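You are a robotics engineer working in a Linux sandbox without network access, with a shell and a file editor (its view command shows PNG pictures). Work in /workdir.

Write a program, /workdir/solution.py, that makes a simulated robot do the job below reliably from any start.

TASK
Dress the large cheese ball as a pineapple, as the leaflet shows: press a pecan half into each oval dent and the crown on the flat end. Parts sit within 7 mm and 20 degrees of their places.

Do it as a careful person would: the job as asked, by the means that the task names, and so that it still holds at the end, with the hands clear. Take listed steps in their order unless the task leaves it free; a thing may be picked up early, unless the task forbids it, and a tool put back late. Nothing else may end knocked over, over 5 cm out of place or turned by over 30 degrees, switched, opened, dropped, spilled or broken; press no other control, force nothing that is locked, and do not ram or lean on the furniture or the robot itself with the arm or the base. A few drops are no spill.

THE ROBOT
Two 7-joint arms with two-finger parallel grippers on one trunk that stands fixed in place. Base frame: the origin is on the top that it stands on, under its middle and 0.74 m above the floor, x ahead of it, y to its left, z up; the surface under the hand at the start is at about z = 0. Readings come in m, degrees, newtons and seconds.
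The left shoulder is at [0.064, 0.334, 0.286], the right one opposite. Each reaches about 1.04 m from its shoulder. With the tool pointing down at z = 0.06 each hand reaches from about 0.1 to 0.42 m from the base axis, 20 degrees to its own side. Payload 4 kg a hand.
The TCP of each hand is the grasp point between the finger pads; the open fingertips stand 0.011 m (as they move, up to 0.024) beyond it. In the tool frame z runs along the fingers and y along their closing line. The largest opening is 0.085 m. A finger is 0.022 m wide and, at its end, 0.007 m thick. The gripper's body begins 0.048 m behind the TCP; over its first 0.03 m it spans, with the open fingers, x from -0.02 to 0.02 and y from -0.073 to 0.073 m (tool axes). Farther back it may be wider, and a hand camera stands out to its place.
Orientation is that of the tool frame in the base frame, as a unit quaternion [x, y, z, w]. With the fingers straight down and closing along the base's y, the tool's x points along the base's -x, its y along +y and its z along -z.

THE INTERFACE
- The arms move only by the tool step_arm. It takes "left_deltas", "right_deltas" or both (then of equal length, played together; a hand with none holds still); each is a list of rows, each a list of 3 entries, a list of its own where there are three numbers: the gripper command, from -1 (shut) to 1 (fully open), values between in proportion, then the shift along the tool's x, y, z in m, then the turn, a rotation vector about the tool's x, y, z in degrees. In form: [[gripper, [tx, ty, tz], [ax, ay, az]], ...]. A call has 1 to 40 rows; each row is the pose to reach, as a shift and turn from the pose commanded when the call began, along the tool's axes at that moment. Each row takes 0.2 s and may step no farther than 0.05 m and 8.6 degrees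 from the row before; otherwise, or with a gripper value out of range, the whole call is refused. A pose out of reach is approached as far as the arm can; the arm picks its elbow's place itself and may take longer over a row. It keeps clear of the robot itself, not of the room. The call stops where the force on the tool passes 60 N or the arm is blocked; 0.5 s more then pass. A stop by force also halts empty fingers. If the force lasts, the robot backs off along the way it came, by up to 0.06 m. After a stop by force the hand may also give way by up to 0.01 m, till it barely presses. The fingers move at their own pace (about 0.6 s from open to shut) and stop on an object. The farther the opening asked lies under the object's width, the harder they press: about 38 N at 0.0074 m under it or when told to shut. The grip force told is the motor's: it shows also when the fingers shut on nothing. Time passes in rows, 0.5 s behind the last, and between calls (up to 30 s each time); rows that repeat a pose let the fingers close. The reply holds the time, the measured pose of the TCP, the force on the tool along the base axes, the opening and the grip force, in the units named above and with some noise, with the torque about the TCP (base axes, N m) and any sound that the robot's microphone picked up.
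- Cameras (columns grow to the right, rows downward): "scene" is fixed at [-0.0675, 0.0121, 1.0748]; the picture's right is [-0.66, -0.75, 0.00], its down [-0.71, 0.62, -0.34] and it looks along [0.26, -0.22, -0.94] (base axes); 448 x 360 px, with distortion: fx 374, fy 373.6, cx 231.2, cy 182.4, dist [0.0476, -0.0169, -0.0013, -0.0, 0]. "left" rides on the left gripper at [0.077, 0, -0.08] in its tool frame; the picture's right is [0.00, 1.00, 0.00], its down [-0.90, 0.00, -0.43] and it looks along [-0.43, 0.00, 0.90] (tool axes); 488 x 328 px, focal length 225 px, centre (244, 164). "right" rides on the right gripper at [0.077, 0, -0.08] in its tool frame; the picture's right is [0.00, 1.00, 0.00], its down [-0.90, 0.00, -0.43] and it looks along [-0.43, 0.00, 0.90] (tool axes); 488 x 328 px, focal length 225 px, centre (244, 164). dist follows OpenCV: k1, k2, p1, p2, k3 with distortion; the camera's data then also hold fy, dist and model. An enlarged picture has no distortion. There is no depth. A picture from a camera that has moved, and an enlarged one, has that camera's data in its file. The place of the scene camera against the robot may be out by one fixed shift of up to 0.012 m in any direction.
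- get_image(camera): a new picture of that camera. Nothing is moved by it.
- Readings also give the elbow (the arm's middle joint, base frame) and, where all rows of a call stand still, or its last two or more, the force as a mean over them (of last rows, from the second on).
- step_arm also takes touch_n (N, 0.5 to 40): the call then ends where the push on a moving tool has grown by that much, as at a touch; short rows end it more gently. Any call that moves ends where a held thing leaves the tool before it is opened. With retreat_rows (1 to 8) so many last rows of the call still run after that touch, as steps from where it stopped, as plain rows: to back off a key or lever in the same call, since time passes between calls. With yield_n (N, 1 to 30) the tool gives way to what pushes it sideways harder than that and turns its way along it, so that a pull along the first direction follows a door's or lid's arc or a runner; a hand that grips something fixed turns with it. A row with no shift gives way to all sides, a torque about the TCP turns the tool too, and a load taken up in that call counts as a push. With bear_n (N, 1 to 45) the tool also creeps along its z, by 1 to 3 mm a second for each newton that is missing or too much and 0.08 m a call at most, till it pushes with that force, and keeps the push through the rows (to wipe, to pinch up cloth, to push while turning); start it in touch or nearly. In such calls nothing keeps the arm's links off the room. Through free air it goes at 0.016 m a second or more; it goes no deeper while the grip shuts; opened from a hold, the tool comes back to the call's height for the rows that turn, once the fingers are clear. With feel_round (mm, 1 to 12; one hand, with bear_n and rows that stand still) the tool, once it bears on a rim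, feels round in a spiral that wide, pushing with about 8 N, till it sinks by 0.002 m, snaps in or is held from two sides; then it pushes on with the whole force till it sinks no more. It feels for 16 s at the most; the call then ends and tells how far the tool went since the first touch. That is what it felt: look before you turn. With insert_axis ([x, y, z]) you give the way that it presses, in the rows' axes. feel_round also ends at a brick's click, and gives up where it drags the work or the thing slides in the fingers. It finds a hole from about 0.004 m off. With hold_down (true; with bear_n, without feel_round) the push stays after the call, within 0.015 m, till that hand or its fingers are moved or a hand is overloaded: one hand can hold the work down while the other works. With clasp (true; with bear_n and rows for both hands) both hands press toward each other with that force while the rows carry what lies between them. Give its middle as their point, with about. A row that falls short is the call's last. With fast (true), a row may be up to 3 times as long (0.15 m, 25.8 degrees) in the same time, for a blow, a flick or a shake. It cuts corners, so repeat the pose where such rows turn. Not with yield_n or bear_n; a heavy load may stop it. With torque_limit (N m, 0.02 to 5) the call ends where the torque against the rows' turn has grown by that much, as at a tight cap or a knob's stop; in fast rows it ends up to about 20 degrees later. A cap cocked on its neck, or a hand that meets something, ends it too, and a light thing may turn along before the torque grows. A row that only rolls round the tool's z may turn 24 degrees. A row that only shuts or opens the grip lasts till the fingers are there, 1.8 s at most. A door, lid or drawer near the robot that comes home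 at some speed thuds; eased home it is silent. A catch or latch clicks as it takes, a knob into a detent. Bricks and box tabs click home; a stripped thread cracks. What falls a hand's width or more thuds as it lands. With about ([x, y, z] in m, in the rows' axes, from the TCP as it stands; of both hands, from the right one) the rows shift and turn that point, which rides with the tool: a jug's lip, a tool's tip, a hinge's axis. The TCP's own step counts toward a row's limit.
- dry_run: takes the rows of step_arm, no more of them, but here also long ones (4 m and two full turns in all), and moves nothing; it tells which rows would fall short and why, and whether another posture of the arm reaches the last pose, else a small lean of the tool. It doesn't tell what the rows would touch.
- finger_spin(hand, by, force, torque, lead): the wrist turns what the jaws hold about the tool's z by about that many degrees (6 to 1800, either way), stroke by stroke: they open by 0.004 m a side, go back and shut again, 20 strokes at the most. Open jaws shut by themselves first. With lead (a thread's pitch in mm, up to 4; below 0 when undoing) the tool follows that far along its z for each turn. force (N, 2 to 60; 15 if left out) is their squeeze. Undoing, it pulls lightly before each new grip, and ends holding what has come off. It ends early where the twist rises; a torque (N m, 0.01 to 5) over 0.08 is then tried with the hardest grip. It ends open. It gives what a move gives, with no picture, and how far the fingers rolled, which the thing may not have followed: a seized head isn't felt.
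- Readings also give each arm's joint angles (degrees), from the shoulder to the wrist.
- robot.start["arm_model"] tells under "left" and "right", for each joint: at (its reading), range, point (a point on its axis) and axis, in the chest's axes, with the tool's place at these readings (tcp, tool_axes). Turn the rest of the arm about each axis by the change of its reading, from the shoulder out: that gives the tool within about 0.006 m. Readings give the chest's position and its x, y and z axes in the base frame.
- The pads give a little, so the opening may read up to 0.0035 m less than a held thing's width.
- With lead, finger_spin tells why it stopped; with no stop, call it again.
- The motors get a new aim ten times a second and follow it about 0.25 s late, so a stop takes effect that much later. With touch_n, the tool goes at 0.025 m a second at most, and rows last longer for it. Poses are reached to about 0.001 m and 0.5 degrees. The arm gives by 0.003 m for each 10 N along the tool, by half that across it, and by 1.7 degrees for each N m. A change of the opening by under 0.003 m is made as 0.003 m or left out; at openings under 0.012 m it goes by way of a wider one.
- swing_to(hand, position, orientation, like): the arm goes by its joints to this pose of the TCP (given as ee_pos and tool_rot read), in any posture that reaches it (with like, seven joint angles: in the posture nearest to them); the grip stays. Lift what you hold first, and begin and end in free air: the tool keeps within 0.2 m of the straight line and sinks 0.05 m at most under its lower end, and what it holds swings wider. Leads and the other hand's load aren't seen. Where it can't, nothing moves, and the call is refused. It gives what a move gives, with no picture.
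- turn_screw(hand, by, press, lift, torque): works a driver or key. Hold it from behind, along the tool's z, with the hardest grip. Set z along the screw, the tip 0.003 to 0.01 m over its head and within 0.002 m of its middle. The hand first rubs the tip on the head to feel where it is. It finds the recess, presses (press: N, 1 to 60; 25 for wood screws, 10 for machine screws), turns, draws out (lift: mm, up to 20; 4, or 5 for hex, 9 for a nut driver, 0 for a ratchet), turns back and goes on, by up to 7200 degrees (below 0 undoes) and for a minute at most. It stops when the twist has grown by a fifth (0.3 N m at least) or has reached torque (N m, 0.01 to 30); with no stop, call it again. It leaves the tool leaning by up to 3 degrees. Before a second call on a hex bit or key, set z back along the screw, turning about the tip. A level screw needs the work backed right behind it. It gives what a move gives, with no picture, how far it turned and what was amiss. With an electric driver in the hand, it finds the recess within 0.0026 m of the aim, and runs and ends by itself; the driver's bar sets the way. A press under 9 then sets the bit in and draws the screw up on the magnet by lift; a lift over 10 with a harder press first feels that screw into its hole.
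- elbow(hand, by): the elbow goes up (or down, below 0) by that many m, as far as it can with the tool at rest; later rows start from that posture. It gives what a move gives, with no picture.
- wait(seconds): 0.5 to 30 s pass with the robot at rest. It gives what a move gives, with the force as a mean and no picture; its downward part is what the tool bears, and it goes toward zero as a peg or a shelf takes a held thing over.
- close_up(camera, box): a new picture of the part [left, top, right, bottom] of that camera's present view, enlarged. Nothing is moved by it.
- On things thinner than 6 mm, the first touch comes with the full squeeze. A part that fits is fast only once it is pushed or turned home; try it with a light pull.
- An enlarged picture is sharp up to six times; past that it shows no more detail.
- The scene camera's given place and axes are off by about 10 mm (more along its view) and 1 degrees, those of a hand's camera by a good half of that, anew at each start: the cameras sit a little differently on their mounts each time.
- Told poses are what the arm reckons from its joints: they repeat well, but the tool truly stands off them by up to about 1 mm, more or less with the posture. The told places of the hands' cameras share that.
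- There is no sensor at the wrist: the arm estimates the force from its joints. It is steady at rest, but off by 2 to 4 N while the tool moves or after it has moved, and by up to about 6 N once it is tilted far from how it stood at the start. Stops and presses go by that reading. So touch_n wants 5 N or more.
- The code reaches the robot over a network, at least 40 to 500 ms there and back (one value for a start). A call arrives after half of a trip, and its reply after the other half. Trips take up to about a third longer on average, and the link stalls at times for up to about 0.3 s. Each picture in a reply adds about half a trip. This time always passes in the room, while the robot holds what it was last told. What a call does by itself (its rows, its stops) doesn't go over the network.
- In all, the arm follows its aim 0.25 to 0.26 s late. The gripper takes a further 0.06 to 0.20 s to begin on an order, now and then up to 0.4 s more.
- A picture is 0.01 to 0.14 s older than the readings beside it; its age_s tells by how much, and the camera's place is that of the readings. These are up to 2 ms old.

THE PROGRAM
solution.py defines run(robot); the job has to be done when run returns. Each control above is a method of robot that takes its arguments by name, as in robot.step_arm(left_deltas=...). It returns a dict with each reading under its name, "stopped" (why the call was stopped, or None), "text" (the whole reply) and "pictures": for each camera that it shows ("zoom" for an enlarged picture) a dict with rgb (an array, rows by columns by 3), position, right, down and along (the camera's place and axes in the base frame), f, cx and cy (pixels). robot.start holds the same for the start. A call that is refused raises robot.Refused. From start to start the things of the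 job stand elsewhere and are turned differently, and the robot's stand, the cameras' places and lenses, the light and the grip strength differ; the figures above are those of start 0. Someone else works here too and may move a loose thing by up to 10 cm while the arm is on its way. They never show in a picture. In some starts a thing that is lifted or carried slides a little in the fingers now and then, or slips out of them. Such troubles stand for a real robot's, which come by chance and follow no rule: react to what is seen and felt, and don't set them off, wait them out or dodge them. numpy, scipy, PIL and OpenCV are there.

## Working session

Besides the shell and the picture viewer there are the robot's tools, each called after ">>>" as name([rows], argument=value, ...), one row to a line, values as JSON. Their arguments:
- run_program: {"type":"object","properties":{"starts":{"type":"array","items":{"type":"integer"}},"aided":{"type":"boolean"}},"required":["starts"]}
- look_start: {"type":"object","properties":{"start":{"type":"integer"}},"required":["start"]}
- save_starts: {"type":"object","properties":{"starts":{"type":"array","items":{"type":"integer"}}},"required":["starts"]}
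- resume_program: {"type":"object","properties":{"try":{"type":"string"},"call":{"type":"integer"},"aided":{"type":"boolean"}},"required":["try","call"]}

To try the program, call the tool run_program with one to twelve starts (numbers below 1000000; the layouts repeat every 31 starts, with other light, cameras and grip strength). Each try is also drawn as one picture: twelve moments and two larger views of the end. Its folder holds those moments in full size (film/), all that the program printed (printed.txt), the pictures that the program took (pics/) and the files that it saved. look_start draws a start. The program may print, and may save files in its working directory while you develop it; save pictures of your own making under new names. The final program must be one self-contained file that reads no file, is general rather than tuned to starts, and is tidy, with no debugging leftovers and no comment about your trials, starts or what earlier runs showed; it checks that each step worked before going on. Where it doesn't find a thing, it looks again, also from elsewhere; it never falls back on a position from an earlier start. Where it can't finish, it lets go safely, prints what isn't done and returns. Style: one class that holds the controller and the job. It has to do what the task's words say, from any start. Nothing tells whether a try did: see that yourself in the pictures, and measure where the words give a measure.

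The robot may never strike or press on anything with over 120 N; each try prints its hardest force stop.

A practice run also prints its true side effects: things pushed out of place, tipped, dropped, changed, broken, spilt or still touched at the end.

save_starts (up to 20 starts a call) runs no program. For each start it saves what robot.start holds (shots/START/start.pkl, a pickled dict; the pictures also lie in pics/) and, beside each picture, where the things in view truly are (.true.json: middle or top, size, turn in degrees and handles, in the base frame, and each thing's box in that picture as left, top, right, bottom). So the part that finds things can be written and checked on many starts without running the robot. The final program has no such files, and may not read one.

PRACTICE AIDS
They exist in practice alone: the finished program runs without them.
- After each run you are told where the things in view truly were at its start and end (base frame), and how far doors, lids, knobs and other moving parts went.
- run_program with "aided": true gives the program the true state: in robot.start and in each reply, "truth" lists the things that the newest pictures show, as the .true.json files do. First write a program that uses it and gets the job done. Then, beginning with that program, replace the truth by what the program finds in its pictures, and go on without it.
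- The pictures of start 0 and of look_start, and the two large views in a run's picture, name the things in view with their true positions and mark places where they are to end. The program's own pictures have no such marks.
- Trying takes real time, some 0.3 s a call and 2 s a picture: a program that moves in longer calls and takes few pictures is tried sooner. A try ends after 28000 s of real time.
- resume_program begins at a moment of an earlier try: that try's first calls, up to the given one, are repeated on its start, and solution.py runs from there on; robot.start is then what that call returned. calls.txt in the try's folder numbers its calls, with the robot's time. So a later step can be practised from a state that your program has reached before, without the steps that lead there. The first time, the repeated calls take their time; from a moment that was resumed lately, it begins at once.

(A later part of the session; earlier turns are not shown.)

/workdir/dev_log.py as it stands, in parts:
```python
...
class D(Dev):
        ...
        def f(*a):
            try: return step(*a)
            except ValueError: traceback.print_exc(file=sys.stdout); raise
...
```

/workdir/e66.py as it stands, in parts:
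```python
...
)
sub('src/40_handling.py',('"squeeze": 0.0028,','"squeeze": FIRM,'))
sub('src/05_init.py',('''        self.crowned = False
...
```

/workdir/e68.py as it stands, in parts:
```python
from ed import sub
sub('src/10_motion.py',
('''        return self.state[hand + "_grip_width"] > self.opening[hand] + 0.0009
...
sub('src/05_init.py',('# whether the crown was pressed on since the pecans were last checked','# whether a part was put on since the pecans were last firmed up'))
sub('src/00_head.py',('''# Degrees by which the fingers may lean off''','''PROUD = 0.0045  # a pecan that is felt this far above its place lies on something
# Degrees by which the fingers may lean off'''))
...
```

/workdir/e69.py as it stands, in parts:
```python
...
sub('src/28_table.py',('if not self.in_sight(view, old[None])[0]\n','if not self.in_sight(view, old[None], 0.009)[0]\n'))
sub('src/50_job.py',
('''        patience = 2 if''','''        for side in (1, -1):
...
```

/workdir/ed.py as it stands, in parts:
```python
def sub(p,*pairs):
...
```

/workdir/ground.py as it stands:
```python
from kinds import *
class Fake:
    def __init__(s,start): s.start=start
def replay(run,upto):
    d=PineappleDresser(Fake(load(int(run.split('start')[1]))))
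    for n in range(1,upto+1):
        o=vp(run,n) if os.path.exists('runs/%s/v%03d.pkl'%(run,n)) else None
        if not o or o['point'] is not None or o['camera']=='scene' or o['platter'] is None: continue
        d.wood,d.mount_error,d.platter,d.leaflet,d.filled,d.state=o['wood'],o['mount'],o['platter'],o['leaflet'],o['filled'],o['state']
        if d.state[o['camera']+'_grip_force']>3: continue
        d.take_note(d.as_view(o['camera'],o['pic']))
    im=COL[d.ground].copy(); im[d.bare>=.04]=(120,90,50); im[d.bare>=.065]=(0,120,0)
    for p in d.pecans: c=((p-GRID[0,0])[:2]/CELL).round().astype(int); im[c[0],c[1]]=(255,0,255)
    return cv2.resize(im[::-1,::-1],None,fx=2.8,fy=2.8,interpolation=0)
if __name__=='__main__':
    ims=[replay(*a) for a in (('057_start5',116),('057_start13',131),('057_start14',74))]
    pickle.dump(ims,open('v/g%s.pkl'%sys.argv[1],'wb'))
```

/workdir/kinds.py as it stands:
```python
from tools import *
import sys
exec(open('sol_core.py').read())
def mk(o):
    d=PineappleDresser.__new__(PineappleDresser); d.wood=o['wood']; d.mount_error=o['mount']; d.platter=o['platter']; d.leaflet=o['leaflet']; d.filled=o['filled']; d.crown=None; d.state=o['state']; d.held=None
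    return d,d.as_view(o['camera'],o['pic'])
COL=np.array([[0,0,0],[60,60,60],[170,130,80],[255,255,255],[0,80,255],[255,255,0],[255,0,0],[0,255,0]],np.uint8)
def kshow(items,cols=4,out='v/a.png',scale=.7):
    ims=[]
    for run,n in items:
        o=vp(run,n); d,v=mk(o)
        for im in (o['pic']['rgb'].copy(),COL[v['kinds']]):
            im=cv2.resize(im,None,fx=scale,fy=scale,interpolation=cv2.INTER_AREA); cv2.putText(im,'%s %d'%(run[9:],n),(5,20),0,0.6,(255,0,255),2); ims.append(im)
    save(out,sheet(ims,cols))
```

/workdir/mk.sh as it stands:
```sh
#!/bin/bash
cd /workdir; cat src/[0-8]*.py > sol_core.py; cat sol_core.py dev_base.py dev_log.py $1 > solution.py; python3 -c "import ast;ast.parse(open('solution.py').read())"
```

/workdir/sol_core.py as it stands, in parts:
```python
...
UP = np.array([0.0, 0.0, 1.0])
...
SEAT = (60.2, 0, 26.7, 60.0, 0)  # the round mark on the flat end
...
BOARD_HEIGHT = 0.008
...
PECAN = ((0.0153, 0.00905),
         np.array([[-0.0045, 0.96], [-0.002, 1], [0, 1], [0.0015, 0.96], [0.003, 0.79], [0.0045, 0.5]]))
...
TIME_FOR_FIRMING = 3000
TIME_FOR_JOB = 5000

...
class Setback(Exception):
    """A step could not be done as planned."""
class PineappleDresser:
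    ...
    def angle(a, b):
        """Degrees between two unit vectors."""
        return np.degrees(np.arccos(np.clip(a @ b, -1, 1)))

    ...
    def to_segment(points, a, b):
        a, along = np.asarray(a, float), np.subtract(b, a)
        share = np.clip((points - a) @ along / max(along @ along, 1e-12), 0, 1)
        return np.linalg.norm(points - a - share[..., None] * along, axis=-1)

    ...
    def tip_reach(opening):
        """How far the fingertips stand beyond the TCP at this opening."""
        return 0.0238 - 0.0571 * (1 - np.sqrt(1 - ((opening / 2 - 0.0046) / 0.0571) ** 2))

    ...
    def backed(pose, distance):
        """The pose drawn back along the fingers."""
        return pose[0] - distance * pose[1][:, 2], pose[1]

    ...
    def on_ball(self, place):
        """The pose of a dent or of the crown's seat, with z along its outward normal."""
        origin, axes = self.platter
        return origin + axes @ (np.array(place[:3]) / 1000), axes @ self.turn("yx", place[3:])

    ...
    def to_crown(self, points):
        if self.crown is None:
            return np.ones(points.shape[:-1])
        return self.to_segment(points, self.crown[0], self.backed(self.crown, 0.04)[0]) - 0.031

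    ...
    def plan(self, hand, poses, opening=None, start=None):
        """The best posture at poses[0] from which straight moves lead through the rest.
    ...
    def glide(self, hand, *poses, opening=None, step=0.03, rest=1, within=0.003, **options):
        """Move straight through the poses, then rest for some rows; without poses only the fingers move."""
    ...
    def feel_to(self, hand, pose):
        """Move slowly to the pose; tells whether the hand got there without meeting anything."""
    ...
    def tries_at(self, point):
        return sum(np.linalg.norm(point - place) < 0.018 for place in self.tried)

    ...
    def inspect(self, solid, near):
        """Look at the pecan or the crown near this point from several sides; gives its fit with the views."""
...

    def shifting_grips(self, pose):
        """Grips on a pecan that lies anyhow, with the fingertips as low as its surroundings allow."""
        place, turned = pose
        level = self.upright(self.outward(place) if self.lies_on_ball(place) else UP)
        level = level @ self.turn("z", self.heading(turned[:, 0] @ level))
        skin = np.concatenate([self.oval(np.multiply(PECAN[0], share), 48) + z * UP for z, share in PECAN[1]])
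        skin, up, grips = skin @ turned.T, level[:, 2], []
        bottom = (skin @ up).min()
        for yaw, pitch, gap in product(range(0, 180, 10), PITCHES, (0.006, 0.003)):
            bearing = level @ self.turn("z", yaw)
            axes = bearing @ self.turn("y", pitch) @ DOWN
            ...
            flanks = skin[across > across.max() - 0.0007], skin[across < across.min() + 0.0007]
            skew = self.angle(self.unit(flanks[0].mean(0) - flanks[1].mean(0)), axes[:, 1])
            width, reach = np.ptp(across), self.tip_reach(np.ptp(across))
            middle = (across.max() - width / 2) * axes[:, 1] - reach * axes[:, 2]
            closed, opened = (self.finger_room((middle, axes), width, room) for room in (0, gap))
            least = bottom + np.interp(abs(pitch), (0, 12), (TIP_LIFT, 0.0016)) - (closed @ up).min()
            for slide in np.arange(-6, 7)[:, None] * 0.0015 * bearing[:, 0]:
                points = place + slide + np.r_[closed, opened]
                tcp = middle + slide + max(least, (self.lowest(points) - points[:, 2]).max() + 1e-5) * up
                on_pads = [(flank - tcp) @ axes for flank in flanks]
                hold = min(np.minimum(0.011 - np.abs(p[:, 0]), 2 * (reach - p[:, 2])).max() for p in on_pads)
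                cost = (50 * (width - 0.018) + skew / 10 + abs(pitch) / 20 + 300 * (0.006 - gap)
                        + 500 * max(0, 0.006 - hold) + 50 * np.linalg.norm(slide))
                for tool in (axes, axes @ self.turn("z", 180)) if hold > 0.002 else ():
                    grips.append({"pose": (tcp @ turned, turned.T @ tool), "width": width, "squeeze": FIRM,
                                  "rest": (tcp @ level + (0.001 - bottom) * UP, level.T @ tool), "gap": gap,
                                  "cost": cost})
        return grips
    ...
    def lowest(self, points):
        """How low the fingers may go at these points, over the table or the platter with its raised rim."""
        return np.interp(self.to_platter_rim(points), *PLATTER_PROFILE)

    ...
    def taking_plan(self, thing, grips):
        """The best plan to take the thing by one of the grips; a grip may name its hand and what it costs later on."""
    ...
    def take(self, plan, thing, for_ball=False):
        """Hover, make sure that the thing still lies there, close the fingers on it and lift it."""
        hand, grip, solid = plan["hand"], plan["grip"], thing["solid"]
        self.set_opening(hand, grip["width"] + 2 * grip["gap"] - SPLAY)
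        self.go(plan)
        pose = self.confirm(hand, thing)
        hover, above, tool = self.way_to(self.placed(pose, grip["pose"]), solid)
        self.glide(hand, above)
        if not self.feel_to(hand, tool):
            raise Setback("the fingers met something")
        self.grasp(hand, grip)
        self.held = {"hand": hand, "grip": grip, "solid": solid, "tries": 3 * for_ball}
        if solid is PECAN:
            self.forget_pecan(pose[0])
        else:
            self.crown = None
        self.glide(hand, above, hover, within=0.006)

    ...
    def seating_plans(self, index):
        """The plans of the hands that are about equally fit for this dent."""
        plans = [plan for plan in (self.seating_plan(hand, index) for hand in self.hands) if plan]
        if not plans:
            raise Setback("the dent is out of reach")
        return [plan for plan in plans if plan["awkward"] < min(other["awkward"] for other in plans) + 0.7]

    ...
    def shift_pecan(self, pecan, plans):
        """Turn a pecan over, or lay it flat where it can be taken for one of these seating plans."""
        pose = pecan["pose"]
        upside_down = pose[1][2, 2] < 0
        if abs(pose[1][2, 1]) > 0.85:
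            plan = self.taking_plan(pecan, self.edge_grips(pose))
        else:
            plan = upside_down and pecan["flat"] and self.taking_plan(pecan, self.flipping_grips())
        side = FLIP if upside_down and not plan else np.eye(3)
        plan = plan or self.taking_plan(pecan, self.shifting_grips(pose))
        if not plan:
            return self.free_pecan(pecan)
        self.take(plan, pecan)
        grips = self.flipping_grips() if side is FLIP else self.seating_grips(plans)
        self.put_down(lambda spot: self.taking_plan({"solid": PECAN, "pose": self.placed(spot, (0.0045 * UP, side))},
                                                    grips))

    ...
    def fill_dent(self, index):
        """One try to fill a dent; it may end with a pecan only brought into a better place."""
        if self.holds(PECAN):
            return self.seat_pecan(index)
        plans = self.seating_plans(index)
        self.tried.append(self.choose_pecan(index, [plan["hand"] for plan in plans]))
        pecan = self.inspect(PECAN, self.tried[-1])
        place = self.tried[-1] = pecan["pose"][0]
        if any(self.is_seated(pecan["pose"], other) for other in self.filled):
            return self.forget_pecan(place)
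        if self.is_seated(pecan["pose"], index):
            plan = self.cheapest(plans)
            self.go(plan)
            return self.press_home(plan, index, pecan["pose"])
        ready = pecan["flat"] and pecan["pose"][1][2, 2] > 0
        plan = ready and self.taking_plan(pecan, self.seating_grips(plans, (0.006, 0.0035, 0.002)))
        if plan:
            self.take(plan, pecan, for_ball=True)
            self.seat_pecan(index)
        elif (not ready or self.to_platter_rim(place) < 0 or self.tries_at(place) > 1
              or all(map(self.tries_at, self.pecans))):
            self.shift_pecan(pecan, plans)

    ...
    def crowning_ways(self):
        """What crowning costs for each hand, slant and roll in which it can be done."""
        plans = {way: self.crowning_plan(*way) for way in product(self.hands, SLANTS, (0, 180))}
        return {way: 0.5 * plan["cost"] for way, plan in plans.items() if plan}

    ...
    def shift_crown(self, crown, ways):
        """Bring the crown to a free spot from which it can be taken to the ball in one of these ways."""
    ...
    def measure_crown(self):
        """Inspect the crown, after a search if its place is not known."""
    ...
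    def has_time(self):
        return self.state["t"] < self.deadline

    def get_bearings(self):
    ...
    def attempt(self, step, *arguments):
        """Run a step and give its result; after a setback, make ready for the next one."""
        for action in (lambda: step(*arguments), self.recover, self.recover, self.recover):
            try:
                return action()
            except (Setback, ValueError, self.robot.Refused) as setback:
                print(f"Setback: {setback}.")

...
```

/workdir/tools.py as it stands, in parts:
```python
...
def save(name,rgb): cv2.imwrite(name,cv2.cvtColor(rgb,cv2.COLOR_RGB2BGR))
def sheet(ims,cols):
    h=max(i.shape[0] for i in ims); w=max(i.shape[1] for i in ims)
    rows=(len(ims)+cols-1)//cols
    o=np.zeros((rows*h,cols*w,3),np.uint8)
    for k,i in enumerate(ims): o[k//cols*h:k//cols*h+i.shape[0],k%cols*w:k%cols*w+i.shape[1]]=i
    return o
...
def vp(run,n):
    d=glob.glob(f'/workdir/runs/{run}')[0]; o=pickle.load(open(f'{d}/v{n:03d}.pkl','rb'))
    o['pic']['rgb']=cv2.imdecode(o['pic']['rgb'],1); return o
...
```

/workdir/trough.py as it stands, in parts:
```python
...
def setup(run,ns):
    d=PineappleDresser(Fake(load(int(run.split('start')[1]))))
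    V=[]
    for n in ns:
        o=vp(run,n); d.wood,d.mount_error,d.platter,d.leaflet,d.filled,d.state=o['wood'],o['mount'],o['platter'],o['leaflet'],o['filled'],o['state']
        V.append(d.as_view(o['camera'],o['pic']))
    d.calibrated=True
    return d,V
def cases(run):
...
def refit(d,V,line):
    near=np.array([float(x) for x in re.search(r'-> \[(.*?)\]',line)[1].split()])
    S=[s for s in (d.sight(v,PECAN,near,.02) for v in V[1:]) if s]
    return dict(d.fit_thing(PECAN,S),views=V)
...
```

```bash
cd /workdir; grep -n -B8 -A6 "did not arrive" runs/068_start110/log.txt | cut -c1-220 | head -60
```

```text
137-[812 c567 p122]    lay_in 10 True [-1.8  1.7] [-1.8  1.7] w 0.0213
138-[816 c571 p123]    in 10 True err [-0.4  2.4  0. ] yaw 0 mis 0.15 gr 1.000
139-[831 c582 p123]    press right 0.0 lean 0 F0 2.6 1.6:-1.4 1.3:-2.3 0.4:-1.1 0.3:0.7 0.0:1.7 0.0:3.5 0.0:3.4
140-[836 c586 p124]    in 10 True err [-0.2  2.2  0. ] yaw 0 mis 0.15 gr 1.000
141-[836 c586 p124] === dent 11
142-[836 c586 p124] inspect pecan [ 0.364 -0.37   0.008] hints 3
143-[846 c593 p127]    -> [ 0.3615 -0.3704  0.0047] yaw 1 tilt 0 flat True mis 0.30 [1, 1] true None
144-[846 c593 p127] take right cost 0.2 gap 0.0060 w 0.0181 tilt 0 clear 0.005 
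145:Setback: the right hand did not arrive: stopped in row 3 (right hand): the force on the tool passed its limit at 60 N (the readings are from after the stop); the commanded pose is now the measured one.
146-recover dev [0. 0. 0.] F [-0.1 -0.3 -1.6] w 0.03 gf 0.1 stopped in row 3 (right hand): the force on the tool passed its limit at 60 N (the readings are from after the stop); the commanded pose is now the measured one
147-[856 c598 p128] locate_platter
148-[859 c600 p129]    match True [0. 0. 0.]
149-[863 c603 p131]    match True [0. 0. 0.]
150-[866 c606 p133]    match True [0. 0. 0.]
151-[866 c607 p134] fit [322, 190, 212] 0.77 [  0.3241  -0.1579 -90.329 ] None
```

```bash
cd /workdir; cat src/*.py > solution.py; grep -h "end real" runs/068_start*/log.txt | cut -c1-90; ls -l --time-style=full-iso runs/068_start108/film.png runs/068_start100/film.png runs/068_start108/log.txt | cut -c30-; grep -n -B4 "no grip fits" runs/068_start108/log.txt | cut -c1-170 | head -36; sed -n '590,598p' runs/068_start110/calls.txt
```

```text
[2814 c1862 p401] end real 2967.740165710449 cpu 111.612050765
[2967 c1906 p472] end real 2960.5301282405853 cpu 148.11196544
[2449 c1479 p299] end real 2858.84579539299 cpu 313.651825019
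[2598 c1733 p361] end real 2841.861837387085 cpu 196.59281304
[2031 c1407 p297] end real 2146.2721650600433 cpu 82.951837748
[2312 c1426 p307] end real 2520.86159324646 cpu 84.57468048
[2432 c1494 p322] end real 2670.1930208206177 cpu 137.612727786
[2015 c1366 p289] end real 2174.700613260269 cpu 73.063134822
[3927 c2018 p570] end real 3977.3889870643616 cpu 426.395945836
[3024 c1694 p389] end real 3148.213798522949 cpu 150.286038945
[1972 c1391 p293] end real 2060.8760471343994 cpu 79.317839622
[2705 c1816 p374] end real 2827.152345895767 cpu 105.216003154
288 1970-01-01 00:00:00.000000000 +0000 runs/068_start100/film.png
598 1970-01-01 00:00:00.000000000 +0000 runs/068_start108/film.png
059 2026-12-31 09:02:17.944085820 +0000 runs/068_start108/log.txt
148-[1031 c574 p123]    -> [ 0.1562 -0.4365  0.0046] yaw 38 tilt 0 flat True mis 0.38 [1, 1] true None
149-[1031 c574 p123] === dent 10
150-[1031 c574 p123] inspect pecan [ 0.217 -0.449  0.008] hints 4
151-[1044 c581 p127]    -> [ 0.2156 -0.4491  0.0116] yaw -156 tilt 35 flat False mis 0.52 [1, 1, 1] true None
152:Setback: no grip fits the pecan.
--
295-[2010 c1126 p236] === dent 7
296-[2010 c1126 p236] inspect pecan [ 0.212 -0.46   0.008] hints 1
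297-[2016 c1130 p238] park left
298-[2033 c1138 p240]    -> [ 0.2162 -0.4499  0.0118] yaw 24 tilt 34 flat False mis 0.65 [1, 1, 1] true None
299:Setback: no grip fits the pecan.
300-recover dev [-0.7  0.5  0.4] F [-0.2 -3.1  1.4] w 0.03 gf 0.0 
301-[2033 c1138 p240] === dent 7
302-[2033 c1138 p240] inspect pecan [ 0.217 -0.452  0.008] hints 1
303-[2050 c1145 p244]    -> [ 0.2156 -0.4493  0.0113] yaw -154 tilt 32 flat False mis 0.34 [1, 1, 1] true None
304:Setback: no grip fits the pecan.
--
318-[2133 c1177 p253] look_further True 1
319-[2133 c1177 p253] look_further False 1
320-[2133 c1177 p253] inspect pecan [ 0.214 -0.449  0.008] hints 1
321-[2147 c1184 p256]    -> [ 0.2153 -0.4494  0.0119] yaw 26 tilt 37 flat False mis 0.22 [1, 1] true None
322:Setback: no grip fits the pecan.
--
357-[2368 c1268 p279] look_further False 1
358-[2368 c1268 p279] inspect pecan [ 0.218 -0.448  0.008] hints 1
359-[2368 c1268 p279] park left
360-[2387 c1277 p283]    -> [ 0.2158 -0.4494  0.0111] yaw 26 tilt 30 flat False mis 0.25 [1, 1, 1] true None
361:Setback: no grip fits the pecan.
--
363-[2387 c1277 p283] === dent 7
364-[2387 c1277 p283] look_further False 1
365-[2387 c1277 p283] inspect pecan [ 0.216 -0.449  0.008] hints 1
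366-[2401 c1282 p286]    -> [ 0.2153 -0.4496  0.0116] yaw -154 tilt 35 flat False mis 0.29 [1, 1] true None
367:Setback: no grip fits the pecan.
--
369-[2401 c1282 p286] === dent 7
590 842.6 s swing_to
591 845.5 s swing_to
592 846.3 s swing_to
593 846.4 s close_up
594 850.1 s step_arm
595 853.3 s swing_to
596 854.9 s swing_to
597 854.9 s close_up
598 856.5 s step_arm
```

```bash
cd /workdir; cat tools.py | head -50; sed -n '/=== dent 13/,/=== firm 0/p' runs/068_start101/log.txt | grep -E "inspect|->|Setback|take" | cut -c1-150 | head -40
```

```text
import pickle, json, numpy as np, cv2
def load(s): return pickle.load(open(f'/workdir/shots/{s}/start.pkl','rb'))
def truth(s):
    out=[]
    for c in ('scene','left','right'):
        for t in json.load(open(f'/workdir/shots/{s}/pics/000_{c}.true.json'))['things']:
            if not any(o['name']==t['name'] and o['centre']==t['centre'] for o in out): out.append(t)
    return out
def save(name,rgb): cv2.imwrite(name,cv2.cvtColor(rgb,cv2.COLOR_RGB2BGR))
def sheet(ims,cols):
    h=max(i.shape[0] for i in ims); w=max(i.shape[1] for i in ims)
    rows=(len(ims)+cols-1)//cols
    o=np.zeros((rows*h,cols*w,3),np.uint8)
    for k,i in enumerate(ims): o[k//cols*h:k//cols*h+i.shape[0],k%cols*w:k%cols*w+i.shape[1]]=i
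    return o
import os,glob
def rd(run,n):
    d=glob.glob(f'/workdir/runs/{run:03d}_*')[0] if isinstance(run,int) else run
    return pickle.load(open(f'{d}/{n}.pkl','rb'))[0]
def show(run,names,cols=3,out='v/a.png',scale=1):
    ims=[]
    for n in names:
        try: im=rd(run,n)['rgb'].copy()
        except FileNotFoundError: continue
        if scale!=1: im=cv2.resize(im,None,fx=scale,fy=scale,interpolation=cv2.INTER_CUBIC)
        cv2.putText(im,n,(5,20),0,0.6,(255,0,0),2); ims.append(im)
    save(out,sheet(ims,cols))
class Plot:
    def __init__(s,xr,yr,w=800,h=800,step=(.1,.1)):
        s.xr,s.yr,s.w,s.h=xr,yr,w,h; s.im=np.full((h,w,3),255,np.uint8)
        for x in np.arange(np.ceil(xr[0]/step[0])*step[0],xr[1],step[0]):
            u=s.px(x,0)[0]; cv2.line(s.im,(u,0),(u,h),(225,225,225)); cv2.putText(s.im,'%g'%round(x,3),(u-10,h-4),0,.35,(0,0,0))
        for y in np.arange(np.ceil(yr[0]/step[1])*step[1],yr[1],step[1]):
            v=s.px(0,y)[1]; cv2.line(s.im,(0,v),(w,v),(225,225,225)); cv2.putText(s.im,'%g'%round(y,3),(2,v),0,.35,(0,0,0))
    def px(s,x,y): return int((x-s.xr[0])/(s.xr[1]-s.xr[0])*s.w),int((s.yr[1]-y)/(s.yr[1]-s.yr[0])*s.h)
    def dot(s,x,y,c,r=2): cv2.circle(s.im,s.px(x,y),r,c,-1)
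    def line(s,xs,ys,c): cv2.polylines(s.im,[np.array([s.px(x,y) for x,y in zip(xs,ys)])],False,c,1)
def vp(run,n):
    d=glob.glob(f'/workdir/runs/{run}')[0]; o=pickle.load(open(f'{d}/v{n:03d}.pkl','rb'))
    o['pic']['rgb']=cv2.imdecode(o['pic']['rgb'],1); return o
def vshow(run,ns,cols=4,out='v/a.png',scale=1):
    ims=[]
    for n in ns:
        try: im=vp(run,n)['pic']['rgb'].copy()
        except FileNotFoundError: continue
        if scale!=1: im=cv2.resize(im,None,fx=scale,fy=scale,interpolation=cv2.INTER_AREA)
        cv2.putText(im,str(n),(5,20),0,0.6,(255,0,0),2); ims.append(im)
    save(out,sheet(ims,cols))
[1271 c844 p193] inspect pecan [ 0.443 -0.381  0.008] hints 1
Setback: its shape is not seen clearly.
[1291 c855 p197] inspect pecan [ 0.445 -0.38   0.008] hints 1
Setback: its shape is not seen clearly.
[1393 c910 p216] inspect pecan [ 0.448 -0.379  0.008] hints 1
[1406 c919 p220]    -> [ 0.445  -0.3842  0.0046] yaw 72 tilt 0 flat True mis 0.69 [1, 1, 1] true None
[1406 c919 p220] take right cost 0.0 gap 0.0060 w 0.0181 tilt 6 clear 0.015 
Setback: it is not under the hand.
[1588 c1006 p247] inspect pecan [ 0.442 -0.382  0.008] hints 1
Setback: its shape is not seen clearly.
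[1608 c1016 p251] inspect pecan [ 0.445 -0.381  0.008] hints 1
Setback: it is not where it was seen.
[1751 c1086 p276] inspect pecan [ 0.445 -0.379  0.008] hints 1
Setback: its shape is not seen clearly.
[1771 c1096 p280] inspect pecan [ 0.445 -0.377  0.008] hints 1
Setback: its shape is not seen clearly.
[1799 c1115 p290] inspect pecan [ 0.443 -0.379  0.008] hints 1
[1815 c1125 p294]    -> [ 0.4451 -0.3835  0.0046] yaw 72 tilt 0 flat True mis 0.75 [1, 1, 1] true None
[1815 c1125 p294] take right cost 0.0 gap 0.0060 w 0.0181 tilt 6 clear 0.022 
Setback: it is not under the hand.
[1978 c1207 p320] inspect pecan [ 0.449 -0.377  0.008] hints 1
[1991 c1214 p323]    -> [ 0.4458 -0.3847  0.0046] yaw 73 tilt 0 flat True mis 0.27 [1, 1] true None
[1991 c1214 p323] take right cost 1.9 gap 0.0060 w 0.0181 tilt 6 clear 0.007 
Setback: it is not under the hand.
[2009 c1223 p325] inspect pecan [ 0.446 -0.383  0.008] hints 1
[2029 c1236 p330]    -> [ 0.4449 -0.384   0.0049] yaw 71 tilt 0 flat True mis 0.82 [1, 1, 1] true None
[2029 c1236 p330] take right cost 1.6 gap 0.0060 w 0.0181 tilt 6 clear 0.006 
[2054 c1250 p331] inspect pecan [ 0.14  -0.12   0.006] hints 1
[2062 c1255 p334]    -> [ 0.1392 -0.1207  0.0046] yaw 46 tilt 0 flat True mis 0.18 [1, 1] true None
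[2062 c1255 p334] take left cost 0.0 gap 0.0060 w 0.0181 tilt 0 clear 0.039 
```

```bash
cd /workdir; python3 - <<'E'
from tools import *
ims=[]
for run,ns in (('068_start108',(124,125,126,127)),('068_start110',(125,126,127,128)),('068_start101',(195,196,219,221))):
    for n in ns:
        im=vp(run,n)['pic']['rgb']; im=cv2.resize(im,(440,296),interpolation=cv2.INTER_AREA); cv2.putText(im,run[-3:]+' '+str(n),(5,20),0,0.6,(255,0,0),2); ims.append(im)
save('v/a.png',sheet(ims,4))
E
cat trough.py | head -40
```

```text
from kinds import *
from ground import Fake
import re,collections
def setup(run,ns):
    d=PineappleDresser(Fake(load(int(run.split('start')[1]))))
    V=[]
    for n in ns:
        o=vp(run,n); d.wood,d.mount_error,d.platter,d.leaflet,d.filled,d.state=o['wood'],o['mount'],o['platter'],o['leaflet'],o['filled'],o['state']
        V.append(d.as_view(o['camera'],o['pic']))
    d.calibrated=True
    return d,V
def cases(run):
    L=open('runs/%s/log.txt'%run).read().split('\n'); out=[]
    for i,l in enumerate(L):
        if 'no grip fits the pecan' in l:
            j=i-1
            while '->' not in L[j]: j-=1
            k=j
            while 'inspect' not in L[k]: k-=1
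            a=int(re.search(r' p(\d+)\]',L[k])[1]); b=int(re.search(r' p(\d+)\]',L[j])[1])
            out.append((a+1,b,L[j]))
    return out
def refit(d,V,line):
    near=np.array([float(x) for x in re.search(r'-> \[(.*?)\]',line)[1].split()])
    S=[s for s in (d.sight(v,PECAN,near,.02) for v in V[1:]) if s]
    return dict(d.fit_thing(PECAN,S),views=V)
def why(d,thing,grips):
    c=collections.Counter()
    for g in grips:
        tool=d.placed(thing['pose'],g['pose']); pts=d.finger_room(tool,g['width'],g['gap']); closed=d.finger_room(tool,g['width'],0)
        a=d.over_platter(np.r_[pts,closed]); b=d.to_ball(pts).min()>=.003; f=d.fingers_fit(tool,g,thing)
        p=a and b and any(d.plan(h,d.way_to(tool),g['width']+2*g['gap']) for h in HANDS)
        c[('plat' if not a else '')+('ball' if not b else '')+('view' if a and b and not f else '')+('plan' if a and b and not p else '')]+=1
    return dict(c)
if __name__=='__main__':
  for run in sorted(os.path.basename(x) for x in glob.glob('runs/060_*')):
    seen=[]
    for a,b,line in cases(run):
        near=np.array([float(x) for x in re.search(r'-> \[(.*?)\]',line)[1].split()])
        if any(np.linalg.norm(near-s)<.004 for s in seen): continue
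```

View /workdir/v/a.png

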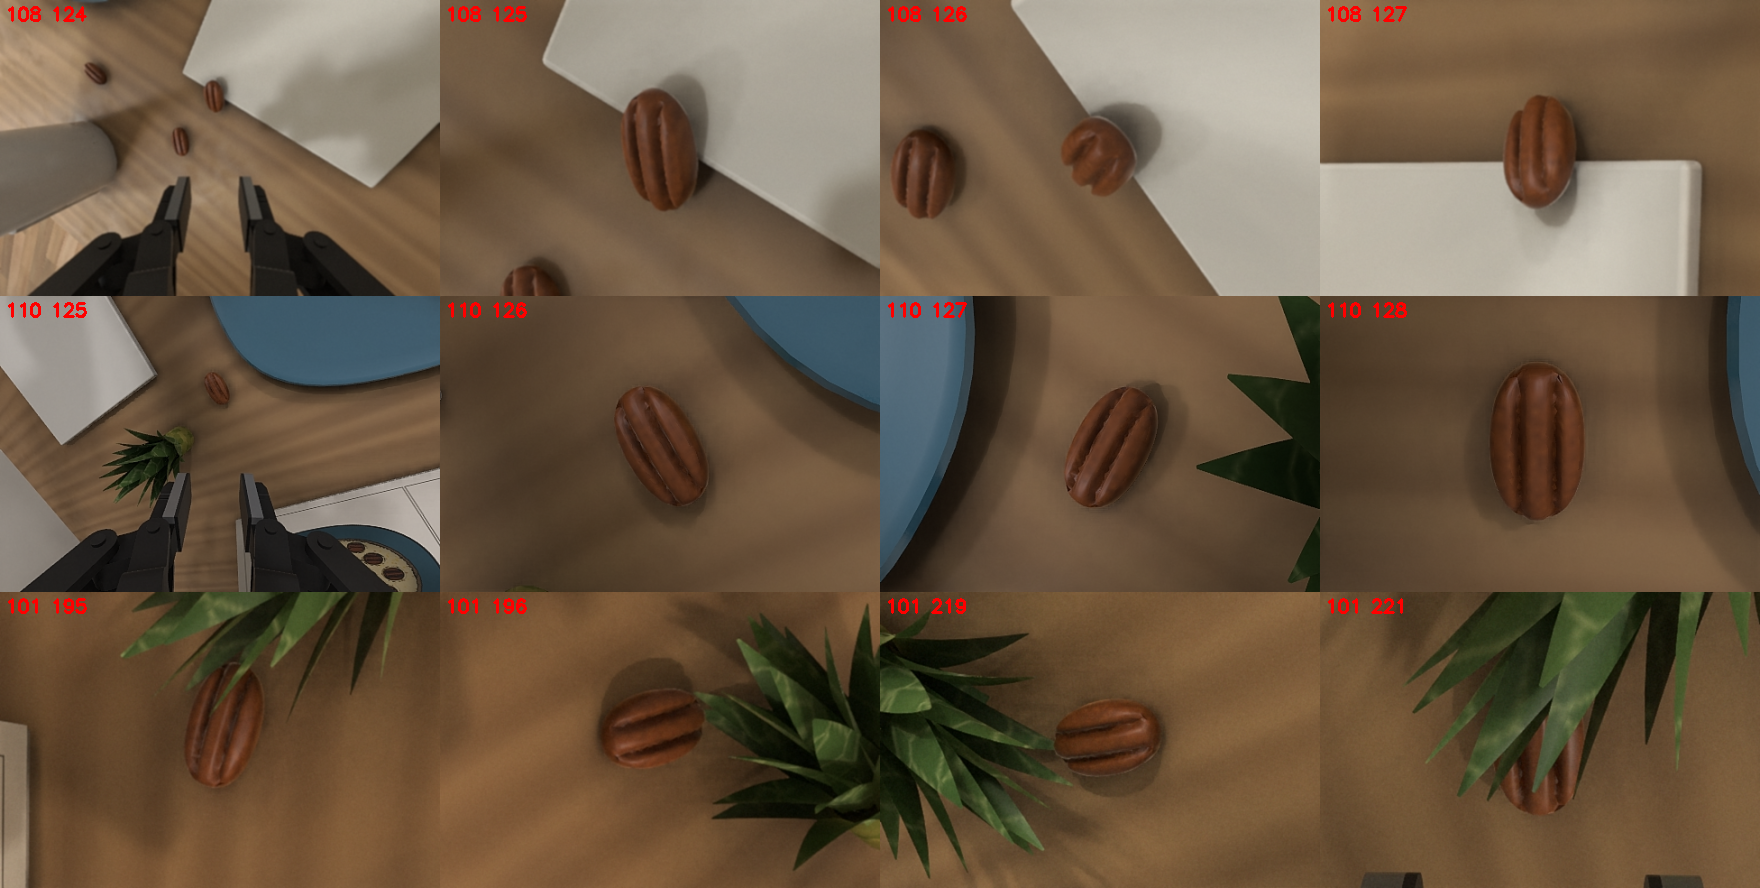

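```bash
cd /workdir; python3 - <<'E'
from ed import sub
sub('src/10_motion.py',
('''self.to_segment(points, self.crown[0], self.backed(self.crown, 0.04)[0]) - 0.031''',
 '''self.to_segment(points, self.backed(self.crown, -0.012)[0], self.backed(self.crown, 0.04)[0]) - 0.031'''))
sub('src/40_handling.py',
('''    def shifting_grips(self, pose):
        """Grips on a pecan that lies anyhow, with the fingertips as low as its surroundings allow."""
''','''    def shifting_grips(self, pose, floor=-1.0):
        """Grips on a pecan that lies anyhow, with the fingertips as low as its surroundings and the floor allow."""
'''),
('''                tcp = middle + slide + max(least, (self.lowest(points) - points[:, 2]).max() + 1e-5) * up
''','''                sunk = np.maximum(self.lowest(points), floor) - points[:, 2]
                tcp = middle + slide + max(least, sunk.max() + 1e-5) * up
'''),
('''        self.glide(hand, above)
        if not self.feel_to(hand, tool):
            raise Setback("the fingers met something")
''','''        if plan["gap"] > 0.015:
            self.glide(hand, above)
        elif not self.feel_to(hand, above):
            raise Setback("the hand met something")
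        if not self.feel_to(hand, tool):
            raise Setback("the fingers met something")
'''))
sub('src/50_job.py',
('''        plan = plan or self.taking_plan(pecan, self.shifting_grips(pose))
''','''        plan = (plan or self.taking_plan(pecan, self.shifting_grips(pose))
                or self.taking_plan(pecan, self.shifting_grips(pose, BOARD_HEIGHT + 0.0009)))
'''),
('''        pecan = self.inspect(PECAN, self.tried[-1])
''','''        under_leaves = not self.crowned and self.to_crown(self.tried[-1] + 0.05 * UP) < 0.08
        if under_leaves and self.tries_at(self.tried[-1]) % 3 == 0:
            return self.shift_crown(self.measure_crown(), self.crowning_ways())
        pecan = self.inspect(PECAN, self.tried[-1])
'''),
('''        return self.state["t"] < self.deadline
''','''        return self.state["t"] < min(self.deadline, TIME_FOR_JOB)
'''))
sub('src/00_head.py',('TIME_FOR_JOB = 5000','TIME_FOR_JOB = 3900'))
E
cat src/[0-8]*.py > sol_core.py
cat > t108.py <<'E'
from trough import *
import time
run='068_start108'
for a,b,line in cases(run)[:5]:
    d,V=setup(run,range(a,b+1)); th=refit(d,V,line); t=time.time()
    p0=d.taking_plan(th,d.shifting_grips(th['pose'])); p=d.taking_plan(th,d.shifting_grips(th['pose'],BOARD_HEIGHT+.0009))
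    m=''
    if p:
        g=p['grip']; tool=p['poses'][-1]; tip=tool[0]+d.tip_reach(g['width'])*tool[1][:,2]
        m=p['hand'],'cost %.1f w %.4f tilt %.0f'%(g['cost'],g['width'],d.angle(-tool[1][:,2],UP)),((tip-th['pose'][0])*1e3).round(1),'gap',round(p['gap'],3),'rest',g['rest'][0].round(4)
    print(th['pose'][0].round(4),bool(p0),m,'%.1fs'%(time.time()-t),flush=True)
E
cat > tcrown.py <<'E'
from trough import *
import sys
for s in range(100,112):
    run='068_start%d'%s; n=max(int(f[-7:-4]) for f in glob.glob('runs/%s/v*.pkl'%run)); d,V=setup(run,[n])
    seat=d.on_ball(SEAT); d.crown=(seat[0]+.059*seat[1][:,2],seat[1]); out=[]
    for i in (2,6,7):
        try: out.append(round(min(p['awkward'] for p in d.seating_plans(i)),1))
        except Setback: out.append('NONE')
    print(s,out,flush=True)
E
(timeout 100 python3 tcrown.py > o2.txt 2>&1 &) ; timeout 100 python3 t108.py; sleep 5; cat o2.txt
```

```text
Traceback (most recent call last):
  File "/workdir/tcrown.py", line 4, in <module>
    run='068_start%d'%s; n=max(int(f[-7:-4]) for f in glob.glob('runs/%s/v*.pkl'%run)); d,V=setup(run,[n])
                                                                                            ~~~~~^^^^^^^^^
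  File "/workdir/trough.py", line 5, in setup
    d=PineappleDresser(Fake(load(int(run.split('start')[1]))))
                            ~~~~^^^^^^^^^^^^^^^^^^^^^^^^^^^^
  File "/workdir/tools.py", line 2, in load
    def load(s): return pickle.load(open(f'/workdir/shots/{s}/start.pkl','rb'))
                                    ~~~~^^^^^^^^^^^^^^^^^^^^^^^^^^^^^^^^^^^^^^
FileNotFoundError: [Errno 2] No such file or directory: '/workdir/shots/100/start.pkl'
Traceback (most recent call last):
  File "/workdir/t108.py", line 5, in <module>
    d,V=setup(run,range(a,b+1)); th=refit(d,V,line); t=time.time()
        ~~~~~^^^^^^^^^^^^^^^^^^
  File "/workdir/trough.py", line 5, in setup
    d=PineappleDresser(Fake(load(int(run.split('start')[1]))))
                            ~~~~^^^^^^^^^^^^^^^^^^^^^^^^^^^^
  File "/workdir/tools.py", line 2, in load
    def load(s): return pickle.load(open(f'/workdir/shots/{s}/start.pkl','rb'))
                                    ~~~~^^^^^^^^^^^^^^^^^^^^^^^^^^^^^^^^^^^^^^
FileNotFoundError: [Errno 2] No such file or directory: '/workdir/shots/108/start.pkl'
```

```bash
cd /workdir; sed -i "s/load(int(run.split('start')\[1\]))/load(int(run.split('start')[1])%31)/" trough.py; (timeout 100 python3 tcrown.py > o2.txt 2>&1 &) ; timeout 100 python3 t108.py; sleep 3; cat o2.txt
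```

```text
[ 0.2156 -0.4491  0.0116] False ('right', 'cost 1.5 w 0.0184 tilt 18', array([ 0.2, -0.4,  0.7]), 'gap', np.float64(0.063), 'rest', array([-0.0073,  0.0004,  0.0357])) 8.3s
[ 0.2162 -0.4499  0.0118] False ('right', 'cost 2.4 w 0.0183 tilt 30', array([-2.6, -1.5,  2.6]), 'gap', np.float64(0.043), 'rest', array([ 0.0088, -0.0003,  0.0358])) 7.5s
[ 0.2156 -0.4493  0.0113] False ('right', 'cost 2.8 w 0.0183 tilt 30', array([-2.6, -1.5,  3.1]), 'gap', np.float64(0.043), 'rest', array([-0.0088,  0.0002,  0.0358])) 10.0s
[ 0.2153 -0.4494  0.0119] False ('right', 'cost 1.4 w 0.0184 tilt 18', array([ 0.2, -0.4,  0.4]), 'gap', np.float64(0.063), 'rest', array([ 0.0073, -0.0005,  0.0357])) 7.2s
[ 0.2158 -0.4494  0.0111] False ('right', 'cost 2.6 w 0.0182 tilt 30', array([-1.3, -0.8,  3.3]), 'gap', np.float64(0.052), 'rest', array([ 0.0103, -0.0001,  0.0359])) 7.7s
100 [0.0, 0.0, 0.0]
101 [0.0, 0.0, 0.0]
102 [0.0, 0.0, 0.0]
103 [0.0, 0.0, 0.0]
104 [0.0, 0.0, 0.0]
105 [0.0, 0.0, 0.0]
106 [0.0, 0.0, 0.0]
107 [0.0, 0.0, 0.0]
108 [0.0, 0.0, 0.0]
109 [0.0, 0.0, 0.0]
110 [0.0, 0.0, 0.0]
111 [0.0, 0.0, 0.0]
```

```bash
cd /workdir; cat > dev20.py <<'E'
class E(D):
    target=None
    def choose_pecan(s,index,hands):
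        near=[p for p in s.pecans if np.linalg.norm(p-s.target)<.02]
        return near[0] if near else s.target
    def put_down(s,*a):
        pecan=s.held['solid'] is PECAN; super().put_down(*a)
        if pecan: s.target=s.pecans[-1]
def run(robot):
    so=sys.stdout; sys.stdout=open('log.txt','w'); d=E(robot); d.deadline=250
    T=np.array([t['centre'] for t in robot.start['truth'] if t['name']=='pecan half'])
    C=np.array([[0.217,-0.45,0.008],[0.446,-0.385,0.008],[0.362,-0.37,0.008]])
    b=[t for t in robot.start['truth'] if t['name']=='large cheese ball'][0]['centre']
    d.target=C[np.argmin(np.linalg.norm(np.array([[0.313,-0.174],[0.342,-0.159],[0.325,-0.16]])-b[:2],axis=1))]
    try:
        d.get_bearings(); d.attempt(d.calibrate)
        while 0 not in d.filled and d.has_time(): d.attempt(d.fill_dent,0)
    except Exception: traceback.print_exc(file=sys.stdout); traceback.print_exc(file=so)
    sys.stdout.close(); sys.stdout=so; print('filled',d.filled,'t',d.state['t'])
E
./mk.sh dev20.py
```

```text
(no output)
```

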